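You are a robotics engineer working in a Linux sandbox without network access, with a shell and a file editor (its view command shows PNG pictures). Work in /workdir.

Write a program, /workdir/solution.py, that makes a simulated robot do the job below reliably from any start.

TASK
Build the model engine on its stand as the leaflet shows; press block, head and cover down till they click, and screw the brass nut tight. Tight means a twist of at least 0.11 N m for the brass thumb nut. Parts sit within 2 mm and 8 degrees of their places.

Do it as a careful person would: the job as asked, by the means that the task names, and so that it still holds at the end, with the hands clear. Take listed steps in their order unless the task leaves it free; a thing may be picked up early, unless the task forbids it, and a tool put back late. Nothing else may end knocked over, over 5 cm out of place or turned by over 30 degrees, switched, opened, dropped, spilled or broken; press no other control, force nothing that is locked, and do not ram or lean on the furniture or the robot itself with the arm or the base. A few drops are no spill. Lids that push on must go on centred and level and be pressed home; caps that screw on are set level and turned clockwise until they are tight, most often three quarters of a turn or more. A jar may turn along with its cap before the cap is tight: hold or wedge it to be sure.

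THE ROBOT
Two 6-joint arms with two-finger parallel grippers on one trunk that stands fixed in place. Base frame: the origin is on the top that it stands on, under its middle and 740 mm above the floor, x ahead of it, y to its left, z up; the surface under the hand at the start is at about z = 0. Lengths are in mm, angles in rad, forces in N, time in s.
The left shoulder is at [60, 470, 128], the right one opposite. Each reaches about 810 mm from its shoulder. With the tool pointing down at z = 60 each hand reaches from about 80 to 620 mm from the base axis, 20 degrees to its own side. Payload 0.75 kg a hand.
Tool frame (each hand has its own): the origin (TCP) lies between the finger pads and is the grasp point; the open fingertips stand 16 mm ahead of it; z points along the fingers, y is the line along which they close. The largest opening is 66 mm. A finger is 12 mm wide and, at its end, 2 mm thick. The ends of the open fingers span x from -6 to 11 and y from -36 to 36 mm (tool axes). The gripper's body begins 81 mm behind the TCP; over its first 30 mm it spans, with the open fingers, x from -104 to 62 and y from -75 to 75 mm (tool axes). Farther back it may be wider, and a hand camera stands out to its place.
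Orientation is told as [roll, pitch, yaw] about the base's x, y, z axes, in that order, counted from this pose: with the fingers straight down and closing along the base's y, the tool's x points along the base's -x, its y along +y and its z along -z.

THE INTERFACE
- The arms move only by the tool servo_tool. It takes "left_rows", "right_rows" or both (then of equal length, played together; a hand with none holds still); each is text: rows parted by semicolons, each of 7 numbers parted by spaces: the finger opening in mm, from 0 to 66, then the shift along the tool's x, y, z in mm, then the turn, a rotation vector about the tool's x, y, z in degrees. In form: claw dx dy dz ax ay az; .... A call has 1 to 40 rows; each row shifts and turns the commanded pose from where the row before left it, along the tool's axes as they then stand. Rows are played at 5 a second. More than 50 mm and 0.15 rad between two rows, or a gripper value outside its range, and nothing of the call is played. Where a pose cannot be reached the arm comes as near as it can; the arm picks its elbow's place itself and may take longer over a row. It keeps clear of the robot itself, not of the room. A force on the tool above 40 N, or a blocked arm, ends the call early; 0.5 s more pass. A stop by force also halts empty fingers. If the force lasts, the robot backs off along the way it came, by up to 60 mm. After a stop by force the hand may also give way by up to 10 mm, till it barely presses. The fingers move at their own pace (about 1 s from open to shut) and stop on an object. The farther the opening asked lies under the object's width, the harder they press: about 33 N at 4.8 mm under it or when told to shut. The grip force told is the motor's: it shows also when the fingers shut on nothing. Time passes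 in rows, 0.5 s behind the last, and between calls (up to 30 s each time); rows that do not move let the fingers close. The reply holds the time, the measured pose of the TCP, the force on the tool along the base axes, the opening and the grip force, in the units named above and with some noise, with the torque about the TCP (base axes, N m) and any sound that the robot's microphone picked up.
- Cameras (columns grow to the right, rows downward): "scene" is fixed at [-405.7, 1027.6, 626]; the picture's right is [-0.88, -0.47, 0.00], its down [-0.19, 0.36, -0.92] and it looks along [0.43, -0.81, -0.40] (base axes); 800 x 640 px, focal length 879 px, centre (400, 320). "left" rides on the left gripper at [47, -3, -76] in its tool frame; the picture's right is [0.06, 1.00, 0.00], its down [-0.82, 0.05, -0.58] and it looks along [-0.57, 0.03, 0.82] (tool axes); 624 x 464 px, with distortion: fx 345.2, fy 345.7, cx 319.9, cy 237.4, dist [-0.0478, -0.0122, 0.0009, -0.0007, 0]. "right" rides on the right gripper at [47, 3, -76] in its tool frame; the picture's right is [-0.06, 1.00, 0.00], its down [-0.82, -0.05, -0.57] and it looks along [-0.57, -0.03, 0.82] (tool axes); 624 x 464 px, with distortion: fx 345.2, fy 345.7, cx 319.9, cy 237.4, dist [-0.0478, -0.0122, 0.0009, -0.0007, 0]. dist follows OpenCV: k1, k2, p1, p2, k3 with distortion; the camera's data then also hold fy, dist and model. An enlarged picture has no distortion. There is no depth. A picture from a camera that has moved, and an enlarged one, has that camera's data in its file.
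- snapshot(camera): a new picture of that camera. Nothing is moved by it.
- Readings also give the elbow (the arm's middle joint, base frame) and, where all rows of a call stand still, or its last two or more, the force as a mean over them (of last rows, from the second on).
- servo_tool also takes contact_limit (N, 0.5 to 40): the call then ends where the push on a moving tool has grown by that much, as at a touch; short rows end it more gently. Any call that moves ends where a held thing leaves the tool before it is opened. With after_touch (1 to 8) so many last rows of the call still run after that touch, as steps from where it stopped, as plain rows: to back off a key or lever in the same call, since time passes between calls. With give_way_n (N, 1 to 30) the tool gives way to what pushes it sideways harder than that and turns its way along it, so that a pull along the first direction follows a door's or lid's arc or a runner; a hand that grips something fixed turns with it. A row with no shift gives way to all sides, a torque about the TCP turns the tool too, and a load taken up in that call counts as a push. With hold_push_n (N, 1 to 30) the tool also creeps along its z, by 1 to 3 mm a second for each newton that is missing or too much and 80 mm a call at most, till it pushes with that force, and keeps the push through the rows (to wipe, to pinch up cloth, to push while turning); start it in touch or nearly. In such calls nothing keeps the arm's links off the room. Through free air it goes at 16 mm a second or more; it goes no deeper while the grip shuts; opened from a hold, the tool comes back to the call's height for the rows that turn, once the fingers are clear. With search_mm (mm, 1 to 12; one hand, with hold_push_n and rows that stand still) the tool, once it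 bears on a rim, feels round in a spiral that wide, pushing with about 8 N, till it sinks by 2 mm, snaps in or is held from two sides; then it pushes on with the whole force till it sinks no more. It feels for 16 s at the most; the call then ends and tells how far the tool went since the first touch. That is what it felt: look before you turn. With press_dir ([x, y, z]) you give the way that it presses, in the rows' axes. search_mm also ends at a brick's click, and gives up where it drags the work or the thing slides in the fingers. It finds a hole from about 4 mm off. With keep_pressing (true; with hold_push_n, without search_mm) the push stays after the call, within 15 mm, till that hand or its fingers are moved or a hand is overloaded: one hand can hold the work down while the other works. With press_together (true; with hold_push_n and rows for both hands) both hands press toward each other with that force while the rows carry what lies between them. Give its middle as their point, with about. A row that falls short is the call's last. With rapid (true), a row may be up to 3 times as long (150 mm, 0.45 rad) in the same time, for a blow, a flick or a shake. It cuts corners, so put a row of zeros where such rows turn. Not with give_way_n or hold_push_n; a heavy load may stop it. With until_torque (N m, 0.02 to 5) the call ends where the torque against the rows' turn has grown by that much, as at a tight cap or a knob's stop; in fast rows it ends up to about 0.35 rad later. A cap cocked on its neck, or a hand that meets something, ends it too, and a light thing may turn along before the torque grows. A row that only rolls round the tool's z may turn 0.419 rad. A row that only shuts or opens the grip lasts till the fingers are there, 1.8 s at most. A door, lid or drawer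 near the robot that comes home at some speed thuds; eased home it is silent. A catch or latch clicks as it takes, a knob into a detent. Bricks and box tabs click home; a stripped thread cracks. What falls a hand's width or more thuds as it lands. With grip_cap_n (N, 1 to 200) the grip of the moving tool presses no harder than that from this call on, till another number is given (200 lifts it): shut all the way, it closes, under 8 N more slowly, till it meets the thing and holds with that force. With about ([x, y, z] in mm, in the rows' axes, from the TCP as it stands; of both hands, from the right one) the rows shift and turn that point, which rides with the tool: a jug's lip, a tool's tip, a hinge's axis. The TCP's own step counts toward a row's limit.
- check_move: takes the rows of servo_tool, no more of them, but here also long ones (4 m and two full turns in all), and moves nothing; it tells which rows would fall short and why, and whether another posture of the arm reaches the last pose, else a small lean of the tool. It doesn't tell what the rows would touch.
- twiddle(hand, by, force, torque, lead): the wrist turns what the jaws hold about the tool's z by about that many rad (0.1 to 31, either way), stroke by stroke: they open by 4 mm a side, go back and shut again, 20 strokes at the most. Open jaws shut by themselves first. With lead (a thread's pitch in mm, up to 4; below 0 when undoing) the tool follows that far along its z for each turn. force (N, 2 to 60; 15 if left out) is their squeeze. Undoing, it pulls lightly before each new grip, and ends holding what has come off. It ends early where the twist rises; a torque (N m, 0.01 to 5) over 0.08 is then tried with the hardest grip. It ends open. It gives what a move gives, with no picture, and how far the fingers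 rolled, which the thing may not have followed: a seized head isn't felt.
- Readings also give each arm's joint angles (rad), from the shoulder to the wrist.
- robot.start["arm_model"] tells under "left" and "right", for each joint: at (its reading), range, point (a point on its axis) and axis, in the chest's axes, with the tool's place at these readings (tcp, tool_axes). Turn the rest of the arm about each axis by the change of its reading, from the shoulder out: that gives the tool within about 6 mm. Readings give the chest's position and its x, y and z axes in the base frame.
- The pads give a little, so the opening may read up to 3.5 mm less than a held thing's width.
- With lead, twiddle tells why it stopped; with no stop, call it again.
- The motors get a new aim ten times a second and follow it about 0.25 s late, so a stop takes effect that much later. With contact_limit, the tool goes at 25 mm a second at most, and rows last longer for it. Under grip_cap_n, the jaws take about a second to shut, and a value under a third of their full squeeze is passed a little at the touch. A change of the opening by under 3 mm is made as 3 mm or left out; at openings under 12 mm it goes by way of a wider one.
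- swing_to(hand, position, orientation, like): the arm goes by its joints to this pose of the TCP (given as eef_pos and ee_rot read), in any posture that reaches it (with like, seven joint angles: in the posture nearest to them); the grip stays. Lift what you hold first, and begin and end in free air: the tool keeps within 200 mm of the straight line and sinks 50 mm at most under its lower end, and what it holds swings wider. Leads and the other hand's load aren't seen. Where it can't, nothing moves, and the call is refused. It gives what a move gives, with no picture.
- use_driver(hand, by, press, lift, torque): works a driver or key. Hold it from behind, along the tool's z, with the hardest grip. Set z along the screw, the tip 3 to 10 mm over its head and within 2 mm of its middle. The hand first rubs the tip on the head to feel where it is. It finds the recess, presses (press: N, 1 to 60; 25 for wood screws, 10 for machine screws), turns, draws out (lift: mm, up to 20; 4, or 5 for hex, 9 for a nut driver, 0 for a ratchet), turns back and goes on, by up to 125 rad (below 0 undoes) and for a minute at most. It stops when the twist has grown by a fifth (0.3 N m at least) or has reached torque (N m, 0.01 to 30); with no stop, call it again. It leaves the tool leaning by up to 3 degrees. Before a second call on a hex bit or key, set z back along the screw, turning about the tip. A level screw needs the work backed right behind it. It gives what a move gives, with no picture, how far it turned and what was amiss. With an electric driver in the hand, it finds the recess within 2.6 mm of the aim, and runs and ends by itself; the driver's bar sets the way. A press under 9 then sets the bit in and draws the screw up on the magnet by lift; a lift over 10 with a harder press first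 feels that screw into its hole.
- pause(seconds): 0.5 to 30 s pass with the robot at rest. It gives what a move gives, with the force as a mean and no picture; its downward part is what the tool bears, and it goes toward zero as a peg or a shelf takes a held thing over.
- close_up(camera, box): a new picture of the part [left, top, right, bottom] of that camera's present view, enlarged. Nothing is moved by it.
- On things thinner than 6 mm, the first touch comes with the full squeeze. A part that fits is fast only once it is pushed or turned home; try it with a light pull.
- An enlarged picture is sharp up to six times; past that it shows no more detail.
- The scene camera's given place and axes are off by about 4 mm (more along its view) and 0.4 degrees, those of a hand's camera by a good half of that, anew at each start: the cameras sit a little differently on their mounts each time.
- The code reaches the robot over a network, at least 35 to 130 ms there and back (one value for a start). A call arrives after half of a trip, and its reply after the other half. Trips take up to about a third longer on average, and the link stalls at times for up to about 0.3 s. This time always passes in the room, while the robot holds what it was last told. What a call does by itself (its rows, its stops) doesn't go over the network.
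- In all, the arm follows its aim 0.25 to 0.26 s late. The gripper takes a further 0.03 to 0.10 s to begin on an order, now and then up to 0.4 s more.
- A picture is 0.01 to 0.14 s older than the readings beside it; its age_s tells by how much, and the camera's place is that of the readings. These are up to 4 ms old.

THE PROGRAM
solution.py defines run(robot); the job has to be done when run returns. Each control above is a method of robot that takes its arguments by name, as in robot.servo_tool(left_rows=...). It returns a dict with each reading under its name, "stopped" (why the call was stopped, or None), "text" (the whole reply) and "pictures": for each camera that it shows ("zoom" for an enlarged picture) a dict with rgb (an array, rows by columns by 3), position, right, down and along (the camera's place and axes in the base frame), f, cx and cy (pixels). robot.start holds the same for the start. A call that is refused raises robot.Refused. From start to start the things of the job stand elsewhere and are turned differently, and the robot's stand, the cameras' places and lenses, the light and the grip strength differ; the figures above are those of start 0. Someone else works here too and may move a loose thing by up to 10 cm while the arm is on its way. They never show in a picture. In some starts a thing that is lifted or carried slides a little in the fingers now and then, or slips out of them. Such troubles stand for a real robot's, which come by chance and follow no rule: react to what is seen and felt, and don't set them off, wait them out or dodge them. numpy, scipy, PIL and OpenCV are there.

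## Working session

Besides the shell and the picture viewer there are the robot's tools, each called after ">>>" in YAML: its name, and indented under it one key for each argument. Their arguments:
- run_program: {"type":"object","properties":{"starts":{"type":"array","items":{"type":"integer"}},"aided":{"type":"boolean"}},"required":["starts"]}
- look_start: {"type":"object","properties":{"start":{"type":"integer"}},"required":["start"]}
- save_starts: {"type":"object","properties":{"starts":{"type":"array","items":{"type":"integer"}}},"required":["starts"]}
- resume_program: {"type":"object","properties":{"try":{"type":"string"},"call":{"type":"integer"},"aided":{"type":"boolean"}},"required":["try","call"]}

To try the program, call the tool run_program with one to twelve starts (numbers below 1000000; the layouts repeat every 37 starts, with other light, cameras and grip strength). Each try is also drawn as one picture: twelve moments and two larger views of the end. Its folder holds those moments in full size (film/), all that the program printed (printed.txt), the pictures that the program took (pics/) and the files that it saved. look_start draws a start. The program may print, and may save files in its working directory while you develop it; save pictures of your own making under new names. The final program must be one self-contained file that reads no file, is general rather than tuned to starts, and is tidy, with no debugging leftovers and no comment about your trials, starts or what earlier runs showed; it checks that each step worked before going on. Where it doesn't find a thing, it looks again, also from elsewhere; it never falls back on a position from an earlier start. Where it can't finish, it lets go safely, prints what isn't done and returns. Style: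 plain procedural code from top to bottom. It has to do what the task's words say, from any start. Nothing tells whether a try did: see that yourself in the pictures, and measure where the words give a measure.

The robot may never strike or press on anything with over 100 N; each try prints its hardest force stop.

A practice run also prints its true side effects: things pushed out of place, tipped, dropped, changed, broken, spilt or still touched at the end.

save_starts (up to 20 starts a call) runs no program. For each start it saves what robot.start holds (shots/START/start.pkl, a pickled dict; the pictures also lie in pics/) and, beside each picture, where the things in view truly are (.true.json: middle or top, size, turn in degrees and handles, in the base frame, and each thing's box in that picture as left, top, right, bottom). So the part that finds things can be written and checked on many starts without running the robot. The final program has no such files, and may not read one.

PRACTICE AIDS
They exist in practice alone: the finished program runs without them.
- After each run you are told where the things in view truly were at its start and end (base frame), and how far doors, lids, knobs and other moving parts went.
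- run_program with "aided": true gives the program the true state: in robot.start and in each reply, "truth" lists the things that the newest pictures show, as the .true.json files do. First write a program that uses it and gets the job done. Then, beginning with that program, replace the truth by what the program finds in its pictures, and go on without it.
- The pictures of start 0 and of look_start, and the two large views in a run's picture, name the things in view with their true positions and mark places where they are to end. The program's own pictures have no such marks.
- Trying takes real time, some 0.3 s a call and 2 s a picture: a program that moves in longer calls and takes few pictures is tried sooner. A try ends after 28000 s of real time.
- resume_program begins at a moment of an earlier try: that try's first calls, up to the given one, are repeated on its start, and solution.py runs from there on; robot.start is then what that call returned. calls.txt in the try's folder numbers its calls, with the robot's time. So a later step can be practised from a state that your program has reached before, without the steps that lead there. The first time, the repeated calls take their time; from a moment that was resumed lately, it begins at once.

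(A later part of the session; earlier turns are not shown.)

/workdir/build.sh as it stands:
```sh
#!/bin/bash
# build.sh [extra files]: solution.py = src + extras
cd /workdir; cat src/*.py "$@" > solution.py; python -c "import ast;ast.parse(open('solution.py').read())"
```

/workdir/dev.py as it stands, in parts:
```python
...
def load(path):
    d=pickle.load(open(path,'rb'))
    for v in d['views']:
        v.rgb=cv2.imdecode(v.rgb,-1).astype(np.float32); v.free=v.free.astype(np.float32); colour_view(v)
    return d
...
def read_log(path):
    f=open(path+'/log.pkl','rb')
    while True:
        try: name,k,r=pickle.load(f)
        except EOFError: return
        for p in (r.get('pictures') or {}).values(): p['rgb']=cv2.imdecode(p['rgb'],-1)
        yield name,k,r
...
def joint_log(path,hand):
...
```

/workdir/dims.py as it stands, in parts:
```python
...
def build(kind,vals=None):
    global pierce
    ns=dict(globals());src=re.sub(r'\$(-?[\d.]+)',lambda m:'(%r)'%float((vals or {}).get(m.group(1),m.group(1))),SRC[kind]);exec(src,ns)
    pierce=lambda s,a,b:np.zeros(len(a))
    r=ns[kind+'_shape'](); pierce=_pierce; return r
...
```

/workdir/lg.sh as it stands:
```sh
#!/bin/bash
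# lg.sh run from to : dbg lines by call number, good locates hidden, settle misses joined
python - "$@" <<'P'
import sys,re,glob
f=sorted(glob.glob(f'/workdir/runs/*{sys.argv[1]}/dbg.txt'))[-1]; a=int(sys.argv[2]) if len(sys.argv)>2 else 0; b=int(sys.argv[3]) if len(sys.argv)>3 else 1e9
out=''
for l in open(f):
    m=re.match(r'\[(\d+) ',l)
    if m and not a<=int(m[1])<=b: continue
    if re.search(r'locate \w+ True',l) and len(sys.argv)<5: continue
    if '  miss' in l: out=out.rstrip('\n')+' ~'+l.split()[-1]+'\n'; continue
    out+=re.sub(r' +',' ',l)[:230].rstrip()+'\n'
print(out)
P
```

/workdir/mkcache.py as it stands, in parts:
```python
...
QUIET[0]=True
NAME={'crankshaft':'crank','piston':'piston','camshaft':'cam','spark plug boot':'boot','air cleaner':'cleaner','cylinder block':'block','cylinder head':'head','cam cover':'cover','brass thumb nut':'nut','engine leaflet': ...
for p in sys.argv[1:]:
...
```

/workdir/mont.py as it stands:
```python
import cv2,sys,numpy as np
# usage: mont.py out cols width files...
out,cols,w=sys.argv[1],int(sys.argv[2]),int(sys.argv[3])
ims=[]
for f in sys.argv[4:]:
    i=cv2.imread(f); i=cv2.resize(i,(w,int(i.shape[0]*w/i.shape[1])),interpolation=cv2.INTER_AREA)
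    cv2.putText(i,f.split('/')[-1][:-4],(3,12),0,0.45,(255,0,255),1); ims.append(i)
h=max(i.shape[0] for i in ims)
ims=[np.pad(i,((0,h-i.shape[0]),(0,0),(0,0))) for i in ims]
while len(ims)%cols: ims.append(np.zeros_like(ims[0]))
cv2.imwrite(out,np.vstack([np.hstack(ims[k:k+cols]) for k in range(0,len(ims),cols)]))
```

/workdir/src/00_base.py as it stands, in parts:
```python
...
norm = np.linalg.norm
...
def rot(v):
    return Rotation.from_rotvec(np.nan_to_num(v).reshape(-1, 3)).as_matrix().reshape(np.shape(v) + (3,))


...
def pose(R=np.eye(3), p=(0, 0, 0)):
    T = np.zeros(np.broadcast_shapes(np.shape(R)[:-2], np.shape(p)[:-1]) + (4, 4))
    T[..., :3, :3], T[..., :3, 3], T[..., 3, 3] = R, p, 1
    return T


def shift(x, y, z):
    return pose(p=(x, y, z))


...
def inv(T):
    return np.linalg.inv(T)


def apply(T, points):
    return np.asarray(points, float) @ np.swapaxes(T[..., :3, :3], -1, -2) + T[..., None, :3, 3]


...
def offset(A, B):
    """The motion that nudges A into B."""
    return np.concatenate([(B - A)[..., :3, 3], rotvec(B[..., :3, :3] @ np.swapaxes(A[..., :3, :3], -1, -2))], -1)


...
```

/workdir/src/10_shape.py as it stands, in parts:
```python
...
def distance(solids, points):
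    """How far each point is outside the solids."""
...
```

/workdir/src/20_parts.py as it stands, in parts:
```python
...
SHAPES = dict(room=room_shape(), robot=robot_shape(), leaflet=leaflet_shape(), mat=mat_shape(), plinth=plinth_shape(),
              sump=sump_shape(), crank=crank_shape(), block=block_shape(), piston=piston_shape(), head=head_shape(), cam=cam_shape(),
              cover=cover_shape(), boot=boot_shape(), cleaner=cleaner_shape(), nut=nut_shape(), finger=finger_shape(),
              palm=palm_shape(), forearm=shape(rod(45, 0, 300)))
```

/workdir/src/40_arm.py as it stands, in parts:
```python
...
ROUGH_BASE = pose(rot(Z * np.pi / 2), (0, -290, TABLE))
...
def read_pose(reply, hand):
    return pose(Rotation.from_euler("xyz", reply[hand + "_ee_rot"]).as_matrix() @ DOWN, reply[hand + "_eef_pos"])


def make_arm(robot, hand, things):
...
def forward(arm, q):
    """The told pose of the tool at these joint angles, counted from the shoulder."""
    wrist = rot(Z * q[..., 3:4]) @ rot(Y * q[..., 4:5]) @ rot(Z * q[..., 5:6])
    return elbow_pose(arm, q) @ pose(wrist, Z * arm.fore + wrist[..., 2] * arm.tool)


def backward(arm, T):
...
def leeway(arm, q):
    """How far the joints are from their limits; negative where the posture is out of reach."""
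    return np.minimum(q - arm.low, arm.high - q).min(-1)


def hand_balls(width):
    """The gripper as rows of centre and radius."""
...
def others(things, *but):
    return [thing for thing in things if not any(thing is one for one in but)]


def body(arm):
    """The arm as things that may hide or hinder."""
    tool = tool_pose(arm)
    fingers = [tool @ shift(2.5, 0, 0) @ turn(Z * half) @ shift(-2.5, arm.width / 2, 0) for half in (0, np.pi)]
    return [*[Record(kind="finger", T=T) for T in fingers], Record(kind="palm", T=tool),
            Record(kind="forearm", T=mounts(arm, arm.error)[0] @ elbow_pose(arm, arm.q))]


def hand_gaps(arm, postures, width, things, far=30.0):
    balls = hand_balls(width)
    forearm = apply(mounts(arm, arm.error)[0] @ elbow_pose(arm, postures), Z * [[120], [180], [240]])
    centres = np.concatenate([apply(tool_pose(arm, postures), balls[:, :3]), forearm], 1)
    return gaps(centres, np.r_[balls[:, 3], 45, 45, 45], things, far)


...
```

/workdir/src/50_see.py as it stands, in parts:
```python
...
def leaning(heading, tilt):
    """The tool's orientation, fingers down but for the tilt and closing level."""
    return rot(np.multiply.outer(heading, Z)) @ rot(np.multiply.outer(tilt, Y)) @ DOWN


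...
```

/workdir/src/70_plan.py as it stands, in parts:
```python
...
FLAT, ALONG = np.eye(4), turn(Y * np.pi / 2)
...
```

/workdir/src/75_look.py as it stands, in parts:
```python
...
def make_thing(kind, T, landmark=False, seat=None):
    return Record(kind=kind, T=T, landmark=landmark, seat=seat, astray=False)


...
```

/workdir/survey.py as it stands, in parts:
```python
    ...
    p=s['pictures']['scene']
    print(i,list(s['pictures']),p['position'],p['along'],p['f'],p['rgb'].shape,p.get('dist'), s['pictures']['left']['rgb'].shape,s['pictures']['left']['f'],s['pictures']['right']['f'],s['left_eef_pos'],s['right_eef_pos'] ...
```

View /workdir/v/a.png

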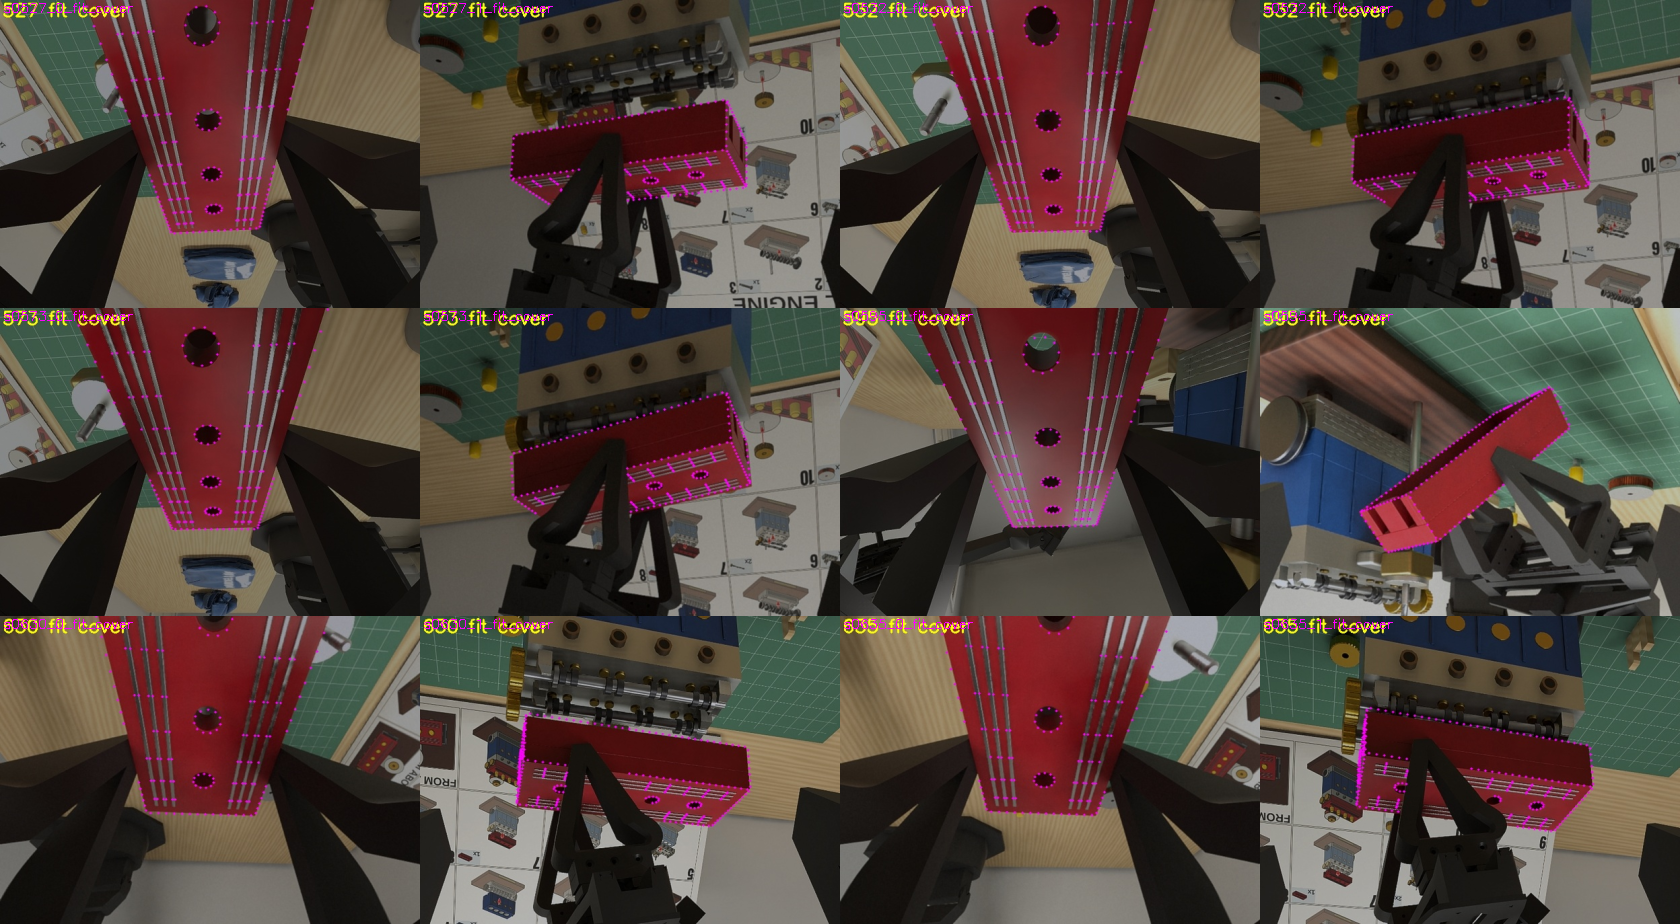

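```bash
cd /workdir && ./lg.sh 020_start4 120 130 | cut -c1-150;  ./lg.sh 020_start4 614 700 | cut -c1-150; ./lg.sh 020_start4 763 819 | cut -c1-150; ./lg.sh 020_start4 1027 1108 | cut -c1-170;  python mont.py v/a.png 4 420 runs/020_start4/s0125_* runs/020_start4/s0128_* runs/020_start4/s0659_* runs/020_start4/s0665_* runs/020_start4/s0685_*  runs/020_start4/s0695_* runs/020_start4/s0819_*; python - <<'E'
import json,glob
from collections import defaultdict
d=defaultdict(list)
for i in range(37):
    for f in glob.glob(f'shots/{i}/**/*.true.json',recursive=True):
        j=json.load(open(f)); j=j if isinstance(j,list) else j.get('things',j)
        b=[t for t in j if 'stand' in t['name']]
        if b: d[tuple(round(x) for x in (b[0].get('centre') or b[0].get('middle')))].append(i); break
print(dict(d))
E
```

```text
[125 207] examine block [ 0.79 0.74 476.24 1. ] [-206.68 63.57 -0.55] [-0.09 -0.3 -0.91]
[125 207] PLAN block 2.1 left 54 [ 0. -0. -1.] True
[128 213] refit block 1 0.20 43 [ 1.38 -0.52 -0.41 0.71 4.13 0.15]
[128 213] SETBACK the block has moved

[614 895] engine 0.63 738 [-0.37 -0.09 0.54]
[614 895] refit cam 2 0.49 277 [ -0.16 -0.15 -1.29 -2.9 -16.91 10.02]
[614 895] inspect [-0.34 0.08 -0.84] tilt 0.012
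[614 895] === STEP cam
[620 904] examine cam [ 0.72 0.56 335.91 0. ] [204.63 -61.86 14.53] [-0.18 1.31 -0.43]
[620 904] PLAN cam 3.8 right 10 [ 0. -0. -1.] True
[623 914] refit cam 1 0.46 120 [ 0.14 0.23 1.61 0.07 -11.64 -1.41] ~2.20 ~1.68 ~0.22 ~1.01 ~0.71
[629 921] take [ 0.2 -0.67 0.01 -1.93 0.04 2.59]
[631 923] width 9.6 32.5
[632 926] put 1.722347395140881
[638 934] refit cam 2 0.40 198 [ 0.8 -0.18 -2. 0.22 -11.43 -10.24]
[643 937] refit cam 2 0.41 203 [ 0.12 -0.14 -0.59 -0.37 5.76 -3.73] ~0.52 ~0.48
[645 940] down 9.0 [ 0.13 0.14 9.21 -0.07 -2.23 -1.68] 4.5
[646 942] down 3.5 [-0.45 0.05 6.4 0.42 3.84 -2.68] 5.5
[647 943] down -2.0 [-0.44 0.58 3.01 3.95 10.13 -0.68] 7.6
[659 959] engine 0.54 836 [-0.39 -0.08 0.1 ]
[659 959] refit cam 2 0.39 231 [-0.28 1.18 5.82 -5.75 -7.01 4.92]
[659 959] inspect [-0.82 1.8 8.85] tilt 0.006
[659 959] SETBACK the cam is not home
[665 966] examine cam [ 0.21 0.32 189.63 0.18] [ -1.77 -86.43 161.6 ] [-0.56 -2.11 -4.28]
[665 966] SETBACK the cam is not where it was
[679 993] stock cam [ -4.84 -71.09 139.98] [0.1 0.32 0.3 ]
[679 993] stock cam [ -1.87 -83.46 170.39] [0.1 0.29 0.34]
[679 993] stock cam [ -1.86 -82.83 169.56] [0.11 0.31 0.34]
[685 1007] examine cam [ 0.23 0.74 22.87 -0.02] [ -4.72 -68.5 138.52] [ -2.86 14.33 -31.04]
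[685 1007] PLAN cam 41664.8 right 10 [-0.39 -0.85 -0.35] [ 0.94 0.34 0. -46.76 61.97 11.06]
[685 1007] SETBACK the fingers cannot get at the cam
[691 1032] examine cam [ 0.4 0.38 198.81 0.08] [ -1.61 -80.69 151.94] [ 3.1 -12.2 13.42]
[691 1032] PLAN cam 7.1 left 10 [ 0.08 -0.01 -1. ] True
[695 1046] refit cam 1 0.27 65 [ 1.13 -0.76 0.09 -0.08 1.11 -15.79]
[695 1046] SETBACK the cam has moved

[776 1196] stock cam [ -2.19 -86.01 161.85] [0.23 0.45 0.52]
[782 1206] examine cam [ 0.28 0.42 250.69 -0.07] [ -3.27 -85.65 159.22] [-1.08 0.36 -2.64]
[782 1206] PLAN cam 4.4 right 10 [-0.07 0. -1. ] True
[785 1212] refit cam 1 0.46 119 [ 1.03 -0.57 0.17 0.16 8.64 19.02] ~1.32 ~1.01 ~1.24 ~0.50
[790 1219] take [-0.26 -0.16 1.07 0.5 2.99 1.69]
[792 1221] width 9.0 33.2
[793 1223] put 2.51485026863081
[799 1230] refit cam 2 0.33 160 [-0.15 0.62 1.28 -0.42 9.87 43.44]
[804 1233] refit cam 2 0.37 176 [ 0.27 -0.19 0.8 -0.14 -17.43 -7.45] ~2.30 ~0.42
[806 1236] down 9.0 [-0.08 -0.13 11.35 -0.06 -4.24 2.18] 4.0
[807 1238] down 3.5 [ 0.45 0.8 4.84 -0.38 4.79 -1.84] 4.2
[808 1239] down -2.0 [ 0.15 0.82 1.94 1.33 14.83 0.18] 6.1
[819 1254] engine 0.56 839 [-0.42 -0.09 0.09]
[819 1254] refit cam 2 0.48 279 [ 0.13 -0.74 -1.92 -1.02 -10.7 -6.72]
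[819 1254] inspect [0.22 0.1 0.06] tilt 0.008
[819 1254] === STEP cover

[1027 1555] engine 0.63 1042 [-0.49 -0.01 0.33]
[1027 1555] refit boot 2 0.55 45 [ 0.05 0.46 -0.28 3.29 -15.42 -498.78]
[1027 1555] inspect [ 0.06 0.44 -0.25] tilt 0.008
[1027 1555] === STEP boot
[1033 1565] examine boot [ 0.7 0.65 70.53 1. ] [ 325.73 -110.8 3. ] [-0.41 0.23 0.1 ]
[1033 1565] PLAN boot 5.6 right 14 [ 0.37 -0.04 -0.93] True
[1036 1569] refit boot 1 0.76 39 [-0.17 -0.09 -0.23 -3.43 -1.15 0.06] ~18.44 ~24.14 ~21.69 ~20.75 ~18.84 ~16.57 ~14.54 ~12.87 ~11.40 ~10.64 ~20.91 ~16.66 ~16.52 ~15.75 ~1
[1068 1753] take [ 10.71 12.33 -3.13 72.9 -44.81 93.14]
[1069 1754] width 0.0 25.8
[1069 1754] SETBACK the fingers missed the boot
[1079 1766] examine boot [ 0.74 0.82 37.94 -0.02] [344.91 -87.41 -3.94] [19.33 23.54 -6.72]
[1079 1766] PLAN boot 11.2 right 14 [-0.36 -0.46 -0.81] True
[1082 1772] locate right False 0.00 0 False [ 0. 0. -0. 0. 0. 0.] 0.0 6
[1083 1772] refit boot 1 0.00 0 [0. 0. 0. 0. 0. 0.]
[1083 1772] SETBACK the boot has moved
[1085 1774] locate right False 0.00 0 False [ 0. 0. -0. -0. -0. -0.] 0.0 6
[1088 1775] locate right False 0.00 0 False [ 0. 0. -0. 0. 0. 0.] 0.0 6
[1089 1775] examine boot [ 0.48 0.52 18.61 0. ] [344.71 -86.54 -2.82] [-0.2 0.87 1.12]
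[1089 1775] PLAN boot 8.6 right 14 [-0.35 -0.45 -0.82] True
[1091 1780] SETBACK the right arm was stopped: stopped in row 3 (right hand): the force on the tool passed its limit at 48 N (the readings are from after the stop); the c
[1093 1782] locate right False 0.00 0 False [ 0. 0. -0. -0. -0. 0.] 0.0 6
[1096 1783] locate right False 0.00 0 False [ 0. 0. -0. 0. 0. -0.] 0.0 6
[1097 1783] examine boot [ 0.26 0.77 10.73 -0.23] [349.03 -86.22 -0.33] [4.33 0.32 2.49]
[1097 1783] PLAN boot 7.8 right 14 [-0.05 -0.61 -0.79] True
[1099 1786] locate right False 0.00 0 False [ 0. -0. -0. 0. 0. 0.] 0.0 6
[1100 1786] refit boot 1 0.83 5 [-0.06 -0.08 -0.01 1.41 0.01 2.29]
[1102 1789] SETBACK the right arm does not reach that far
[1104 1791] SETBACK the right arm was stopped: stopped in row 2 (right hand): the arm was blocked (arm near the robot's body); the commanded pose is now the measured one
[1106 1798] SETBACK the right arm was stopped: stopped in row 28 (right hand): the force on the tool passed its limit at 48 N (the readings are from after the stop) (hand
[1108 1800] SETBACK the right arm does not reach that far

{(163, 5, 76): [4], (263, -45, 76): [16]}
```

View /workdir/v/a.png

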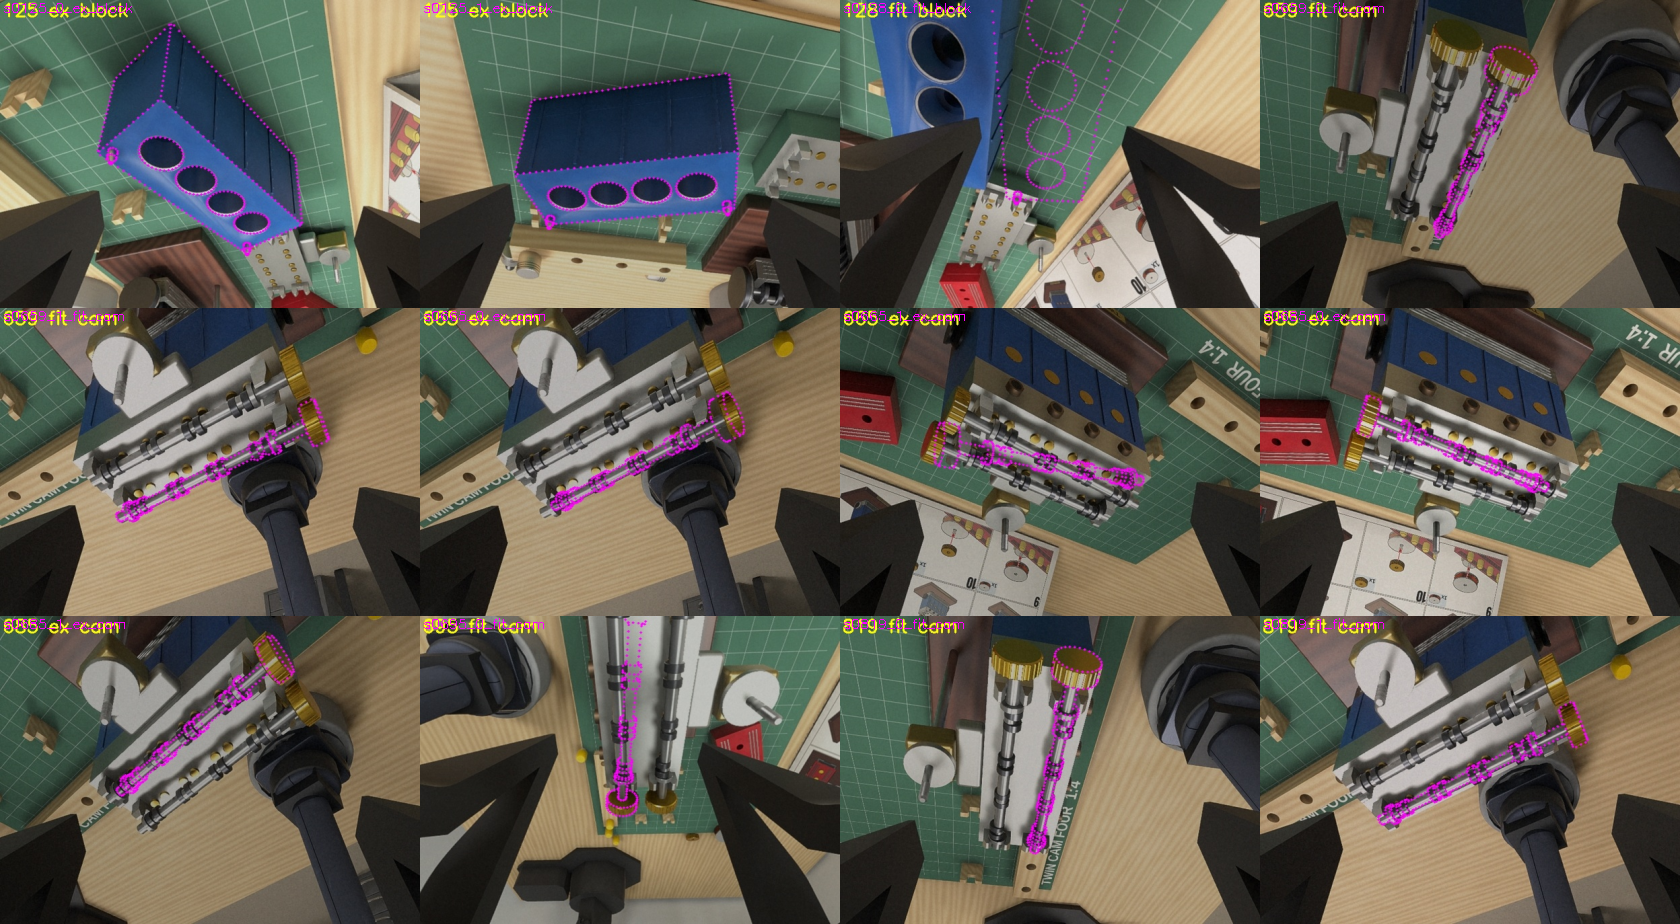

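```bash
cd /workdir && python - <<'E'
exec(open('dev.py').read())
for n,(name,k,r) in enumerate(read_log('runs/020_start4')):
    if n in(614,655,659,819): print(n,[(t['centre'],t.get('tilt')) for t in r.get('truth',[]) if t['name']=='camshaft'])
    if n in(1034,1039,1040,1081): print(n,name,r['text'][:330].replace('\n',' | '))
a,J=joint_log('runs/020_start4','right')
for j in J:
    if 1033<j.n<1044 or 1079<j.n<1092: print(j.n,j.t,j.rows,j.q,j.aim-j.q,j.r['right_joint angles'],j.r['right_eef_pos'],(j.r['stopped'] or '')[:30])
E
python - <<'E'
import json,glob
from collections import defaultdict
d=defaultdict(list)
for i in range(37):
    for f in glob.glob(f'/workdir/shots/{i}/**/*.true.json',recursive=True):
        j=json.load(open(f)); j=j if isinstance(j,list) else j.get('things',j)
        b=[t for t in j if 'board' in t['name']]
        if b: d[tuple(round(x) for x in (b[0].get('centre') or b[0].get('middle')))].append(i); break
print(dict(d))
E
ls shots/5 shots/5/pics
```

```text
614 [([158.0, -208.0, 25.0], 0), ([162.0, -3.0, 167.0], 0)]
655 [([134.0, -1.0, 172.0], 3), ([162.0, -3.0, 167.0], 0)]
659 [([134.0, -1.0, 172.0], 3), ([162.0, -3.0, 167.0], 0)]
819 [([133.0, -3.0, 167.0], 0), ([162.0, -3.0, 167.0], 0)]
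1034 servo_tool t: 1568.6 | left_eef_pos: [335.2, 371.3, 273.2] | left_ee_rot: [0.152, -0.01, -1.889] | left_ft_force: [3.0, -1.1, 2.2] | left_torque: [-0.03, 0.06, 0.0] | left_width: 66.1 | left_grip_force: 0.1 | left_joint angles: [0.34, -0.312, 0.0, 1.752, 0.005, 1.55, -1.548] | left_elbow: [27.1, 482.0, 432.1] | right_eef_pos: [165.9, -362.7, 91.6] | right_ee_
1039 servo_tool t: 1587.4 | left_eef_pos: [334.9, 371.4, 273.9] | left_ee_rot: [0.153, -0.011, -1.888] | left_ft_force: [1.6, 0.0, -0.1] | left_torque: [0.0, 0.04, -0.03] | left_width: 66.1 | left_grip_force: 0.0 | left_joint angles: [0.34, -0.314, 0.0, 1.752, 0.005, 1.55, -1.548] | left_elbow: [26.1, 482.2, 431.9] | right_eef_pos: [126.5, -349.9, 94.3] | right_ee
1040 servo_tool t: 1595.6 | left_eef_pos: [334.8, 371.5, 274.1] | left_ee_rot: [0.153, -0.011, -1.888] | left_ft_force: [1.3, -0.3, 0.5] | left_torque: [0.02, 0.0, -0.06] | left_width: 66.1 | left_grip_force: 0.1 | left_joint angles: [0.34, -0.314, 0.0, 1.752, 0.005, 1.55, -1.548] | left_elbow: [26.1, 482.2, 431.9] | right_eef_pos: [115.2, -300.0, 63.8] | right_ee
1081 servo_tool t: 1772.0 | left_eef_pos: [334.1, 371.9, 274.7] | left_ee_rot: [0.157, -0.01, -1.887] | left_ft_force: [0.0, 0.9, 0.6] | left_torque: [0.01, -0.02, -0.03] | left_width: 66.1 | left_grip_force: 0.0 | left_joint angles: [0.34, -0.318, 0.0, 1.752, 0.005, 1.55, -1.548] | left_elbow: [25.1, 482.0, 432.0] | right_eef_pos: [175.0, -427.8, 36.0] | right_ee
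1034 1568.6 20 [ 0.17 -0.08  2.44  0.46  1.56  0.25] [ 1.16 -0.09 -0.07 -0.5  -0.26 -0.46] [0.166, -0.077, 0.0, 2.435, 0.457, 1.562, 0.244] [165.9, -362.7, 91.6] 
1037 1570.3 2 [ 0.17 -0.08  2.43  0.46  1.56  0.24] [ 1.15 -0.09 -0.07 -0.5  -0.26 -0.46] [0.169, -0.077, 0.0, 2.435, 0.457, 1.56, 0.243] [166.1, -362.4, 91.5] 
1038 1578.9 40 [-0.26 -0.36  2.69  0.56  1.62  0.65] [ 0.8   0.26 -0.29 -0.26 -0.14 -0.57] [-0.258, -0.365, 0.0, 2.688, 0.559, 1.618, 0.649] [131.0, -379.4, 107.3] 
1039 1587.4 40 [ 0.23 -0.2   2.56  0.53  1.53  0.39] [ 0.35  0.1  -0.19 -0.23 -0.07 -0.39] [0.23, -0.195, 0.0, 2.562, 0.534, 1.536, 0.387] [126.5, -349.9, 94.3] 
1040 1595.6 38 [ 0.95 -0.02  2.34  0.28  1.4  -0.02] [ 0.37 -0.12  0.09 -0.33 -0.2  -0.21] [0.951, -0.021, 0.0, 2.337, 0.276, 1.4, -0.019] [115.2, -300.0, 63.8] 
1041 1604.1 40 [ 0.7  -0.01  2.37  0.46  1.45  0.12] [ 0.37 -0.07 -0.02 -0.29 -0.12 -0.28] [0.702, -0.014, 0.0, 2.37, 0.463, 1.452, 0.117] [124.3, -299.7, 74.2] 
1042 1608.5 19 [ 0.87 -0.01  2.31  0.32  1.42 -0.13] [ 0.38 -0.11  0.06 -0.3  -0.18 -0.23] [0.866, -0.005, 0.0, 2.311, 0.319, 1.417, -0.131] [128.3, -294.3, 67.9] 
1043 1617.0 40 [ 0.67 -0.04  2.39  0.45  1.42  0.02] [ 0.36 -0.07 -0.03 -0.28 -0.12 -0.3 ] [0.67, -0.037, 0.0, 2.389, 0.454, 1.424, 0.016] [129.0, -304.4, 72.0] 
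1080 1770.6 40 [ 0.5   0.17  2.37 -0.09  1.49 -2.89] [ 0.07 -0.52  0.37  0.2  -0.45  3.01] [0.497, 0.168, 0.0, 2.37, -0.089, 1.491, -2.894] [178.2, -425.9, 41.1] 
1081 1772.0 4 [ 0.52  0.18  2.39 -0.11  1.47 -2.56] [-0.01 -0.45  0.4   0.25 -0.49  2.94] [0.524, 0.178, 0.0, 2.388, -0.106, 1.466, -2.566] [175.0, -427.8, 36.0] 
1084 1774.1 36 [ 0.51  0.15  2.41 -0.05  1.42 -3.06] [ 0.54 -0.6   0.09 -0.15 -0.26  0.17] [0.508, 0.15, 0.0, 2.41, -0.051, 1.417, -3.061] [169.8, -420.4, 31.3] 
1087 1775.2 12 [ 0.51  0.15  2.41 -0.05  1.42 -3.06] [ 0.56 -0.46  0.   -0.14 -0.21  0.07] [0.508, 0.15, 0.0, 2.412, -0.051, 1.415, -3.061] [169.9, -420.3, 31.0] 
1090 1779.3 40 [ 0.51  0.15  2.41 -0.05  1.42 -3.06] [ 0.03 -0.66  0.28  0.2  -0.32  3.4 ] [0.508, 0.15, 0.0, 2.412, -0.051, 1.415, -3.061] [169.5, -420.5, 31.1] 
1091 1780.4 3 [ 0.5   0.12  2.44 -0.05  1.37 -3.02] [ 0. -0.  0.  0.  0.  0.] [0.504, 0.122, 0.0, 2.445, -0.049, 1.365, -3.014] [166.9, -421.9, 26.3] stopped in row 3 (right hand):
{(220, 5, 20): [4]}
shots/5:
pics
start.pkl

shots/5/pics:
000_left.json
000_left.png
000_left.true.json
000_right.json
000_right.png
000_right.true.json
000_scene.json
000_scene.png
000_scene.true.json
```

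```bash
cd /workdir && python - <<'E'
exec(open('dev.py').read())
for n,(name,k,r) in enumerate(read_log('runs/020_start4')):
    if n in(1028,1031,1034,1038,1039,1080,1081): print(n,name,[l for l in r['text'].split('\n') if not re.match('(left|right)_|t:|chest|truth',l)][:5],[x for x in r if not re.match('left|right',x)])
a,J=joint_log('runs/020_start4','right')
for j in J:
    if 1005<j.n<1036: print(j.n,j.t,j.rows,j.q,j.aim-j.q,j.r['right_eef_pos'],(j.r['stopped'] or '')[:30])
E
sed -n 1029,1036p runs/020_start4/calls.txt | cut -c1-300; cat shots/5/pics/000_scene.true.json | head -c 900
```

```text
1028 servo_tool ["right joints allow a turn about the tool's z of: [0.175, -5.76]"] ['stopped', 'text', 't', 'chest position', 'chest axes', 'truth', 'pictures']
1031 servo_tool ["right joints allow a turn about the tool's z of: [2.618, -3.316]"] ['stopped', 'text', 't', 'chest position', 'chest axes', 'truth', 'pictures']
1034 servo_tool ["right hand out of reach, approached as far as the arm can: row 5 (row 5: the arm would meet the robot's body; short by 6.0 mm and 0.122 rad)", "right joints allow a turn about the tool's z of: [2.793, 0.0]"] ['stopped', 'text', 't', 'chest position', 'chest axes', 'truth', 'pictures']
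1038 servo_tool ["right joints allow a turn about the tool's z of: [0.175, -2.967]"] ['stopped', 'text', 't', 'chest position', 'chest axes', 'truth', 'pictures']
1039 servo_tool ["right joints allow a turn about the tool's z of: [2.618, -3.316]"] ['stopped', 'text', 't', 'chest position', 'chest axes', 'truth', 'pictures']
1080 servo_tool ["right hand out of reach, approached as far as the arm can: row 10 (row 10: the arm would meet the robot's body; short by 20.0 mm and 0.122 rad)", "right joints allow a turn about the tool's z of: [0.349, 0.0]"] ['stopped', 'text', 't', 'chest position', 'chest axes', 'truth', 'pictures']
1081 servo_tool ["right hand out of reach, approached as far as the arm can: row 4 (row 4: the arm would meet the robot's body; short by 13.0 mm and 0.035 rad)", "right joints allow a turn about the tool's z of: [0.0, -0.349]"] ['stopped', 'text', 't', 'chest position', 'chest axes', 'truth', 'pictures']
1007 1532.3 5 [ 1.48  0.39  1.07 -0.19  1.71 -1.67] [-0.01 -0.03  0.    0.02 -0.   -0.  ] [140.3, -13.6, 221.7] 
1012 1534.5 2 [ 1.48  0.39  1.08 -0.19  1.69 -1.67] [-0.01 -0.02  0.    0.02 -0.   -0.01] [140.7, -12.3, 219.9] 
1013 1535.5 2 [ 1.47  0.39  1.08 -0.19  1.69 -1.67] [-0.01 -0.02  0.    0.02 -0.01 -0.01] [141.8, -12.6, 220.0] 
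1014 1536.4 2 [ 1.47  0.39  1.08 -0.19  1.69 -1.67] [-0.01 -0.02  0.    0.02 -0.01 -0.01] [142.2, -12.4, 219.0] 
1015 1537.8 4 [ 1.47  0.39  1.1  -0.19  1.67 -1.67] [-0.01 -0.02  0.    0.02 -0.   -0.  ] [143.2, -11.8, 214.2] 
1016 1539.1 4 [ 1.47  0.38  1.12 -0.19  1.65 -1.66] [-0.01 -0.02 -0.    0.02  0.   -0.  ] [142.8, -12.1, 209.2] 
1017 1540.5 4 [ 1.47  0.37  1.14 -0.18  1.63 -1.66] [-0.01 -0.01 -0.    0.02  0.   -0.  ] [142.5, -12.3, 205.6] 
1018 1541.6 2 [ 1.47  0.37  1.14 -0.18  1.63 -1.66] [-0.01 -0.01 -0.    0.02  0.   -0.  ] [142.0, -12.4, 205.5] 
1019 1543.6 7 [ 1.48  0.39  0.99 -0.18  1.77 -1.67] [-0.    0.   -0.01  0.01  0.   -0.01] [135.5, -12.8, 241.9] 
1020 1545.1 2 [ 1.48  0.39  0.99 -0.18  1.76 -1.67] [-0.   -0.   -0.01  0.01  0.01 -0.01] [135.7, -11.6, 241.4] 
1022 1550.2 9 [ 1.12  0.27  1.01  0.32  1.78 -1.35] [-0.01 -0.02 -0.    0.02  0.    0.  ] [196.2, -49.4, 297.2] 
1025 1555.4 19 [ 1.72  0.1   1.35 -0.45  1.55  1.13] [-0.01  0.   -0.01  0.01 -0.01 -0.  ] [86.5, -48.9, 281.5] 
1028 1560.5 17 [ 1.47 -0.26  2.23 -0.1   1.44  2.75] [-0.01 -0.01 -0.    0.01  0.01 -0.01] [98.6, -270.2, 124.2] 
1031 1564.8 17 [-0.04 -0.05  2.45  0.53  1.61  0.35] [-0.    0.    0.   -0.    0.01  0.  ] [180.6, -373.3, 100.0] 
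1034 1568.6 20 [ 0.17 -0.08  2.44  0.46  1.56  0.25] [ 1.16 -0.09 -0.07 -0.5  -0.26 -0.46] [165.9, -362.7, 91.6] 
1029 1560.5 s snapshot
1030 1560.7 s close_up
1031 1564.8 s servo_tool
1032 1564.9 s snapshot
1033 1565.0 s close_up
1034 1568.6 s servo_tool
1035 1568.6 s snapshot
1036 1568.8 s close_up
{"time_s": 0.0, "things": [{"name": "crankshaft", "centre": [235.0, 223.0, 34.0], "size": [152.0, 44.0, 44.0], "yaw": -90.0, "tilt": 0, "foot_top_z": [12.0, 56.0], "box": [178, 396, 282, 459]}, {"name": "piston", "centre": [162.0, 290.0, 36.0], "size": [23.0, 23.0, 46.0], "yaw": -90.0, "tilt": 0, "foot_top_z": [13.0, 59.0], "box": [215, 436, 236, 460]}, {"name": "piston", "centre": [162.0, 242.0, 36.0], "size": [23.0, 23.0, 46.0], "yaw": -90.0, "tilt": 0, "foot_top_z": [13.0, 59.0], "box": [246, 423, 266, 446]}, {"name": "piston", "centre": [305.0, 324.0, 22.0], "size": [23.0, 23.0, 46.0], "yaw": 52.0, "tilt": 90, "foot_top_z": [10.0, 33.0]}, {"name": "piston", "centre": [112.0, 303.0, 23.0], "size": [23.0, 23.0, 46.0], "yaw": 114.0, "tilt": 0, "foot_top_z": [0.0, 46.0], "box": [234, 462, 255, 502]}, {"name": "camshaft", "centre": [208.0, -208.0, 25.0], "size": [135.0, 22.0, 22.0], "yaw"
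```

```bash
cd /workdir && cat > x_probe.py <<'E'
def run(robot):
    things=[make_thing("room", FLAT)]
    arms=[make_arm(robot,h,things) for h in("left","right")]
    arm=arms[int(robot.start['left_eef_pos'][0]*10)%2]; out=[]; rng=np.random.default_rng(int(robot.start['left_eef_pos'][1]*10))
    n=60000; s=np.sign(arm.shoulder[1])
    P=np.where(rng.random((n,1))<.6,rng.uniform((-20,250*s if s>0 else -520,0),(300,520 if s>0 else -250,200),(n,3)),rng.uniform((20,-200,0),(260,200,260),(n,3)))
    T=pose(leaning(rng.uniform(-np.pi,np.pi,n),rng.uniform(-1.2,1.2,n))@rot(X*rng.normal(0,.2,(n,1))),P)
    q=backward(arm,shift(*-arm.shoulder)@T); ok=leeway(arm,q)>0; q,T=q[ok],T[ok]
    g=hand_gaps(arm,q,66,[make_thing("robot",ROUGH_BASE),things[0]],90.)
    other=hand_gaps(arm,q,66,body(others(arms,arm)[0]),90.).min(0)
    ok=(g[0]>-10)&((g[0]<50)|(rng.random(len(q))<.2))&(g[1]>0)&(other>80); q,T=q[ok],T[ok]
    here=read_pose(robot.start,arm.hand)
    for a,t in list(zip(q,T))[:700]:
        step=offset(np.eye(4),inv(here)@t)
        way=forward(arm,np.linspace(arm.q,a,5)); way[0]=shift(*-arm.shoulder)@here
        steps=offset(np.eye(4),inv(way[:-1])@way[1:])*np.repeat([1,180/np.pi],3)
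        try: r=robot.check_move(**{arm.hand+'_rows':'; '.join(' '.join('%.3f'%x for x in(66,*st)) for st in steps)})
        except robot.Refused as e: r=dict(text='REFUSED '+str(e))
        out.append((arm.hand,a,{k:v for k,v in r.items() if k!='pictures'}))
    pickle.dump(out,open('probe.pkl','wb'))
E
./build.sh x_log.py x_probe.py
```

```text
(no output)
```

>>> run_program:
  starts: [0,1]
  aided: true

```text
start 0: the program did not end by itself; ended at 0 s after 0 calls; force stops 0; side effects: none; picture: runs/021_start0/film.png
truly, at the start (base frame, mm): crankshaft middle [185.0, 223.0, 34.0], turned -90.0 degrees; piston middle [66.0, 290.0, 14.0], turned 102.0 degrees; piston middle [112.0, 242.0, 36.0], turned -90.0 degrees; piston middle [64.0, 228.0, 23.0], turned -28.0 degrees; piston middle [77.0, 156.0, 22.0], turned -12.0 degrees; camshaft middle [95.0, -313.0, 16.0], turned 180.0 degrees; camshaft middle [208.0, -209.0, 25.0], turned -90.0 degrees; spark plug boot middle [288.0, -261.0, 23.0], turned 173.0 degrees; spark plug boot middle [146.0, -200.0, 23.0], turned 9.0 degrees; spark plug boot middle [33.0, -257.0, 13.0], turned -115.0 degrees; air cleaner middle [327.0, -319.0, 16.0], turned -63.0 degrees; cylinder block middle [305.0, 200.0, 37.0], turned -79.0 degrees; cylinder head middle [311.0, 45.0, 39.0], turned -90.0 degrees; cam cover middle [297.0, -144.0, 24.0], turned 60.0 degrees; brass thumb nut middle [262.0, -303.0, 17.0], turned 119.0 degrees; engine leaflet middle [492.0, 13.0, 133.0], turned -89.0 degrees
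truly, at the end (base frame, mm): crankshaft middle [185.0, 223.0, 34.0], turned -90.0 degrees; piston middle [66.0, 290.0, 14.0], turned 102.0 degrees; piston middle [112.0, 242.0, 36.0], turned -90.0 degrees; piston middle [64.0, 228.0, 23.0], turned -28.0 degrees; piston middle [77.0, 156.0, 22.0], turned -12.0 degrees; camshaft middle [95.0, -313.0, 16.0], turned 180.0 degrees; camshaft middle [208.0, -209.0, 25.0], turned -90.0 degrees; spark plug boot middle [288.0, -261.0, 23.0], turned 173.0 degrees; spark plug boot middle [146.0, -200.0, 23.0], turned 9.0 degrees; spark plug boot middle [33.0, -257.0, 13.0], turned -115.0 degrees; air cleaner middle [327.0, -319.0, 16.0], turned -63.0 degrees; cylinder block middle [305.0, 200.0, 37.0], turned -79.0 degrees; cylinder head middle [311.0, 45.0, 39.0], turned -90.0 degrees; cam cover middle [297.0, -144.0, 24.0], turned 60.0 degrees; brass thumb nut middle [262.0, -303.0, 17.0], turned 119.0 degrees; engine leaflet middle [492.0, 13.0, 133.0], turned -89.0 degrees

start 1: the program ran to its end; ended at 33 s after 700 calls; force stops 0; side effects: none; picture: runs/021_start1/film.png
truly, at the start (base frame, mm): crankshaft middle [185.0, 223.0, 34.0], turned -90.0 degrees; piston middle [134.0, 330.0, 21.0], turned 35.0 degrees; piston middle [112.0, 242.0, 36.0], turned -90.0 degrees; piston middle [355.0, 240.0, 22.0], turned -98.0 degrees; piston middle [235.0, 372.0, 12.0], turned 40.0 degrees; camshaft middle [158.0, -208.0, 25.0], turned -90.0 degrees; camshaft middle [112.0, -330.0, 9.0], turned -2.0 degrees; spark plug boot middle [78.0, -174.0, 23.0], turned -80.0 degrees; spark plug boot middle [79.0, -36.0, 23.0], turned 32.0 degrees; spark plug boot middle [102.0, -214.0, 25.0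], turned -90.0 degrees; spark plug boot middle [102.0, -256.0, 25.0], turned -90.0 degrees; air cleaner middle [384.0, -328.0, 13.0], turned -21.0 degrees; cylinder block middle [290.0, 223.0, 48.0], turned -90.0 degrees; cylinder head middle [311.0, 45.0, 39.0], turned -90.0 degrees; cam cover middle [320.0, -135.0, 24.0], turned -90.0 degrees; brass thumb nut middle [237.0, -313.0, 17.0], turned 69.0 degrees
truly, at the end (base frame, mm): crankshaft middle [185.0, 223.0, 34.0], turned -90.0 degrees; piston middle [134.0, 330.0, 21.0], turned 35.0 degrees; piston middle [112.0, 242.0, 36.0], turned -90.0 degrees; piston middle [355.0, 240.0, 22.0], turned -98.0 degrees; piston middle [235.0, 372.0, 12.0], turned 40.0 degrees; camshaft middle [158.0, -208.0, 25.0], turned -90.0 degrees; camshaft middle [112.0, -330.0, 9.0], turned -2.0 degrees; spark plug boot middle [78.0, -174.0, 23.0], turned -80.0 degrees; spark plug boot middle [79.0, -36.0, 23.0], turned 32.0 degrees; spark plug boot middle [102.0, -214.0, 25.0], turned -90.0 degrees; spark plug boot middle [102.0, -256.0, 25.0], turned -90.0 degrees; air cleaner middle [384.0, -328.0, 13.0], turned -21.0 degrees; cylinder block middle [290.0, 223.0, 48.0], turned -90.0 degrees; cylinder head middle [311.0, 45.0, 39.0], turned -90.0 degrees; cam cover middle [320.0, -135.0, 24.0], turned -90.0 degrees; brass thumb nut middle [237.0, -313.0, 17.0], turned 69.0 degrees
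```

```bash
cd /workdir && cat runs/021_start0/printed.txt | tail -3; free -g | head -2; python - <<'E'
exec(open('dev.py').read())
from collections import Counter
O=pickle.load(open('runs/021_start1/probe.pkl','rb'))
print(O[0][0],O[0][2].keys())
for k,v in Counter(re.sub(r'-?[\d.]+','N',o[2]['text']) for o in O).most_common(9): print(v,k[:420])
E
```

```text
               total        used        free      shared  buff/cache   available
Mem:               3           0           3           0           0           3
right dict_keys(['stopped', 'text', 'every row is in reach', 'truth'])
587 every row is in reach
55 right hand would fall short: row N (row N: the arm would meet the robot's body; short by N mm and N rad; no clear posture reaches the last pose from here)
40 right hand would fall short: row N (row N: the arm would meet the robot's body; short by N mm and N rad; no clear posture reaches the last pose from here; it does with the tool turned by [N, N, N] rad about the base axes)
12 right hand would fall short: row N, N, N (row N: the arm would meet the other arm; short by N mm and N rad; another posture of the arm reaches the last pose)
3 right hand would fall short: row N (row N: the arm would meet the robot's body; short by N mm and N rad; another posture of the arm reaches the last pose)
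3 right hand would fall short: row N, N (row N: the arm would meet the other arm; short by N mm and N rad; another posture of the arm reaches the last pose)
```

```bash
cd /workdir && cat > /tmp/b.py <<'E'
exec(open('dev.py').read())
O=pickle.load(open('runs/021_start1/probe.pkl','rb'))
rb=Record(start=pickle.load(open('shots/1/start.pkl','rb'))); arm=make_arm(rb,'right',[])
O=[o for o in O if 'other arm' not in o[2]['text']]
q=np.array([o[1] for o in O]); bad=np.array(['body' in o[2]['text'] for o in O])
g=hand_gaps(arm,q,66,[make_thing("robot",ROUGH_BASE)],90.)[0]; T=forward(arm,q); near=norm(T[:,:2,3],axis=1)<265
for nm,m in('foot',near),('mast',~near):
    print(nm,[(a,int((bad&m&(g>=a)&(g<a+10)).sum()),int((m&(g>=a)&(g<a+10)).sum())) for a in range(-10,100,10)])
B=hand_balls(66); C=apply(shift(*arm.shoulder)@T,B[:,:3])
D=np.array([[distance(s[None],c)-B[:,3] for s in SHAPES['robot'].solids] for c in C])
for i in np.flatnonzero(bad)[np.argsort(-g[bad])][:25]:
    s,b=np.unravel_index(D[i].argmin(),D[i].shape); print('%.0f'%g[i],q[i],T[i,:3,3].round(),s,B[b,:3].round(),re.findall(r'row (\d):.*short by ([\d.]+ mm and [\d.]+)',O[i][2]['text']))
E
python /tmp/b.py
```

```text
foot [(-10, 29, 33), (0, 20, 26), (10, 16, 33), (20, 17, 42), (30, 8, 52), (40, 2, 70), (50, 0, 15), (60, 0, 17), (70, 0, 17), (80, 0, 7), (90, 0, 61)]
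mast [(-10, 4, 46), (0, 0, 35), (10, 1, 39), (20, 1, 30), (30, 0, 35), (40, 0, 37), (50, 0, 7), (60, 0, 7), (70, 0, 6), (80, 0, 3), (90, 0, 67)]
46 [ 1.16  0.06  2.37 -0.39  1.6   2.78] [122.  89. -47.] 0 [  6. -34.  14.] [('4', '4.0 mm and 0.017')]
40 [-0.01 -0.04  2.38 -0.18  1.54 -0.27] [131. -38. -52.] 1 [ 6. 34. 14.] [('4', '5.0 mm and 0.017')]
37 [ 1.41  0.12  2.36 -0.37  1.66 -0.25] [ 92. 108. -45.] 1 [ 6. 34. 14.] [('4', '8.0 mm and 0.052')]
35 [ 0.79 -0.39  2.58 -0.36  1.26 -0.47] [141.  46. -53.] 1 [ 13.  44. -25.] [('4', '12.0 mm and 0.052')]
34 [ 0.37 -0.36  2.53 -0.1   1.27 -1.17] [138.  33. -58.] 1 [10. 40. -9.] [('4', '15.0 mm and 0.07')]
34 [ 0.06 -0.35  2.61  0.51  1.19 -2.2 ] [133.  98. -61.] 2 [  0.  57. -88.] [('4', '3.0 mm and 0.017')]
32 [ 0.44  0.04  2.46  0.48  1.63 -2.88] [ 52. 127. -40.] 1 [-4. 38. -3.] [('4', '12.0 mm and 0.14')]
31 [ 0.08 -0.21  2.5  -0.27  1.4   2.74] [124. -43. -57.] 1 [ -4. -38.  -3.] [('4', '25.0 mm and 0.14')]
31 [ 0.85  0.21  2.34 -0.28  1.68  0.04] [119.  51. -56.] 1 [ 6. 34. 14.] [('4', '21.0 mm and 0.105')]
31 [ 2.15 -0.36  2.49 -0.07  1.39 -0.41] [-61. 117. -42.] 6 [ 6. 34. 14.] [('4', '11.0 mm and 0.087')]
30 [ 2.    0.14  1.53 -0.63  1.86 -0.74] [-33. 345. 111.] 10 [ -90.  -14. -118.] [('4', '48.0 mm and 0.419')]
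30 [-0.7  -0.08  2.46  0.34  1.51  0.24] [130. -24. -52.] 1 [  6. -34.  14.] [('4', '20.0 mm and 0.105')]
28 [ 0.7   0.09  2.49 -0.5   1.52 -0.09] [142.  -6. -62.] 0 [-1. 34. 14.] [('4', '20.0 mm and 0.087')]
27 [ 0.31 -0.23  2.52  0.06  1.25  2.11] [127.  53. -76.] 0 [  6. -34.  14.] [('4', '14.0 mm and 0.07')]
26 [ 0.53 -0.26  2.56  0.27  1.34  1.92] [ 70. 102. -65.] 0 [-1. 34. 14.] [('4', '8.0 mm and 0.035')]
26 [ 0.62 -0.3   2.76 -0.7   0.93 -1.2 ] [172.  -4. -99.] 1 [  0.  57. -88.] [('4', '23.0 mm and 0.157')]
25 [ 1.77  0.16  2.59 -0.75  1.45  2.93] [114. 121. -68.] 1 [  0. -57. -88.] [('4', '4.0 mm and 0.035')]
24 [-0.92 -0.01  2.76  1.08  1.07 -2.64] [203. -13. -97.] 0 [ 17.  49. -47.] [('4', '11.0 mm and 0.087')]
24 [ 1.4  -0.19  2.62 -0.61  1.33  2.88] [127.  88. -62.] 0 [  6. -34.  14.] [('4', '13.0 mm and 0.07')]
24 [ 0.99 -0.13  2.51  0.47  1.63 -2.96] [-25. 124. -26.] 1 [-2. 36.  6.] [('4', '23.0 mm and 0.244')]
24 [ 0.64 -0.36  2.71 -0.48  0.91  1.7 ] [168.  34. -94.] 0 [  9. -38.  -3.] [('4', '14.0 mm and 0.017')]
24 [0.13 0.03 2.43 0.11 1.5  0.07] [110.  37. -70.] 0 [ -1. -34.  14.] [('4', '17.0 mm and 0.052')]
22 [ 2.12 -0.21  2.56 -0.22  1.22 -1.48] [-33. 132. -83.] 0 [-1. 34. 14.] [('4', '24.0 mm and 0.262')]
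22 [-0.02 -0.15  2.48  0.31  1.52 -2.7 ] [110.  57. -46.] 1 [-1. 34. 14.] [('4', '28.0 mm and 0.262')]
21 [ 0.8  -0.2   2.71 -0.74  0.93 -0.52] [ 184.   34. -102.] 0 [-10.  46. -35.] [('4', '12.0 mm and 0.07')]
```

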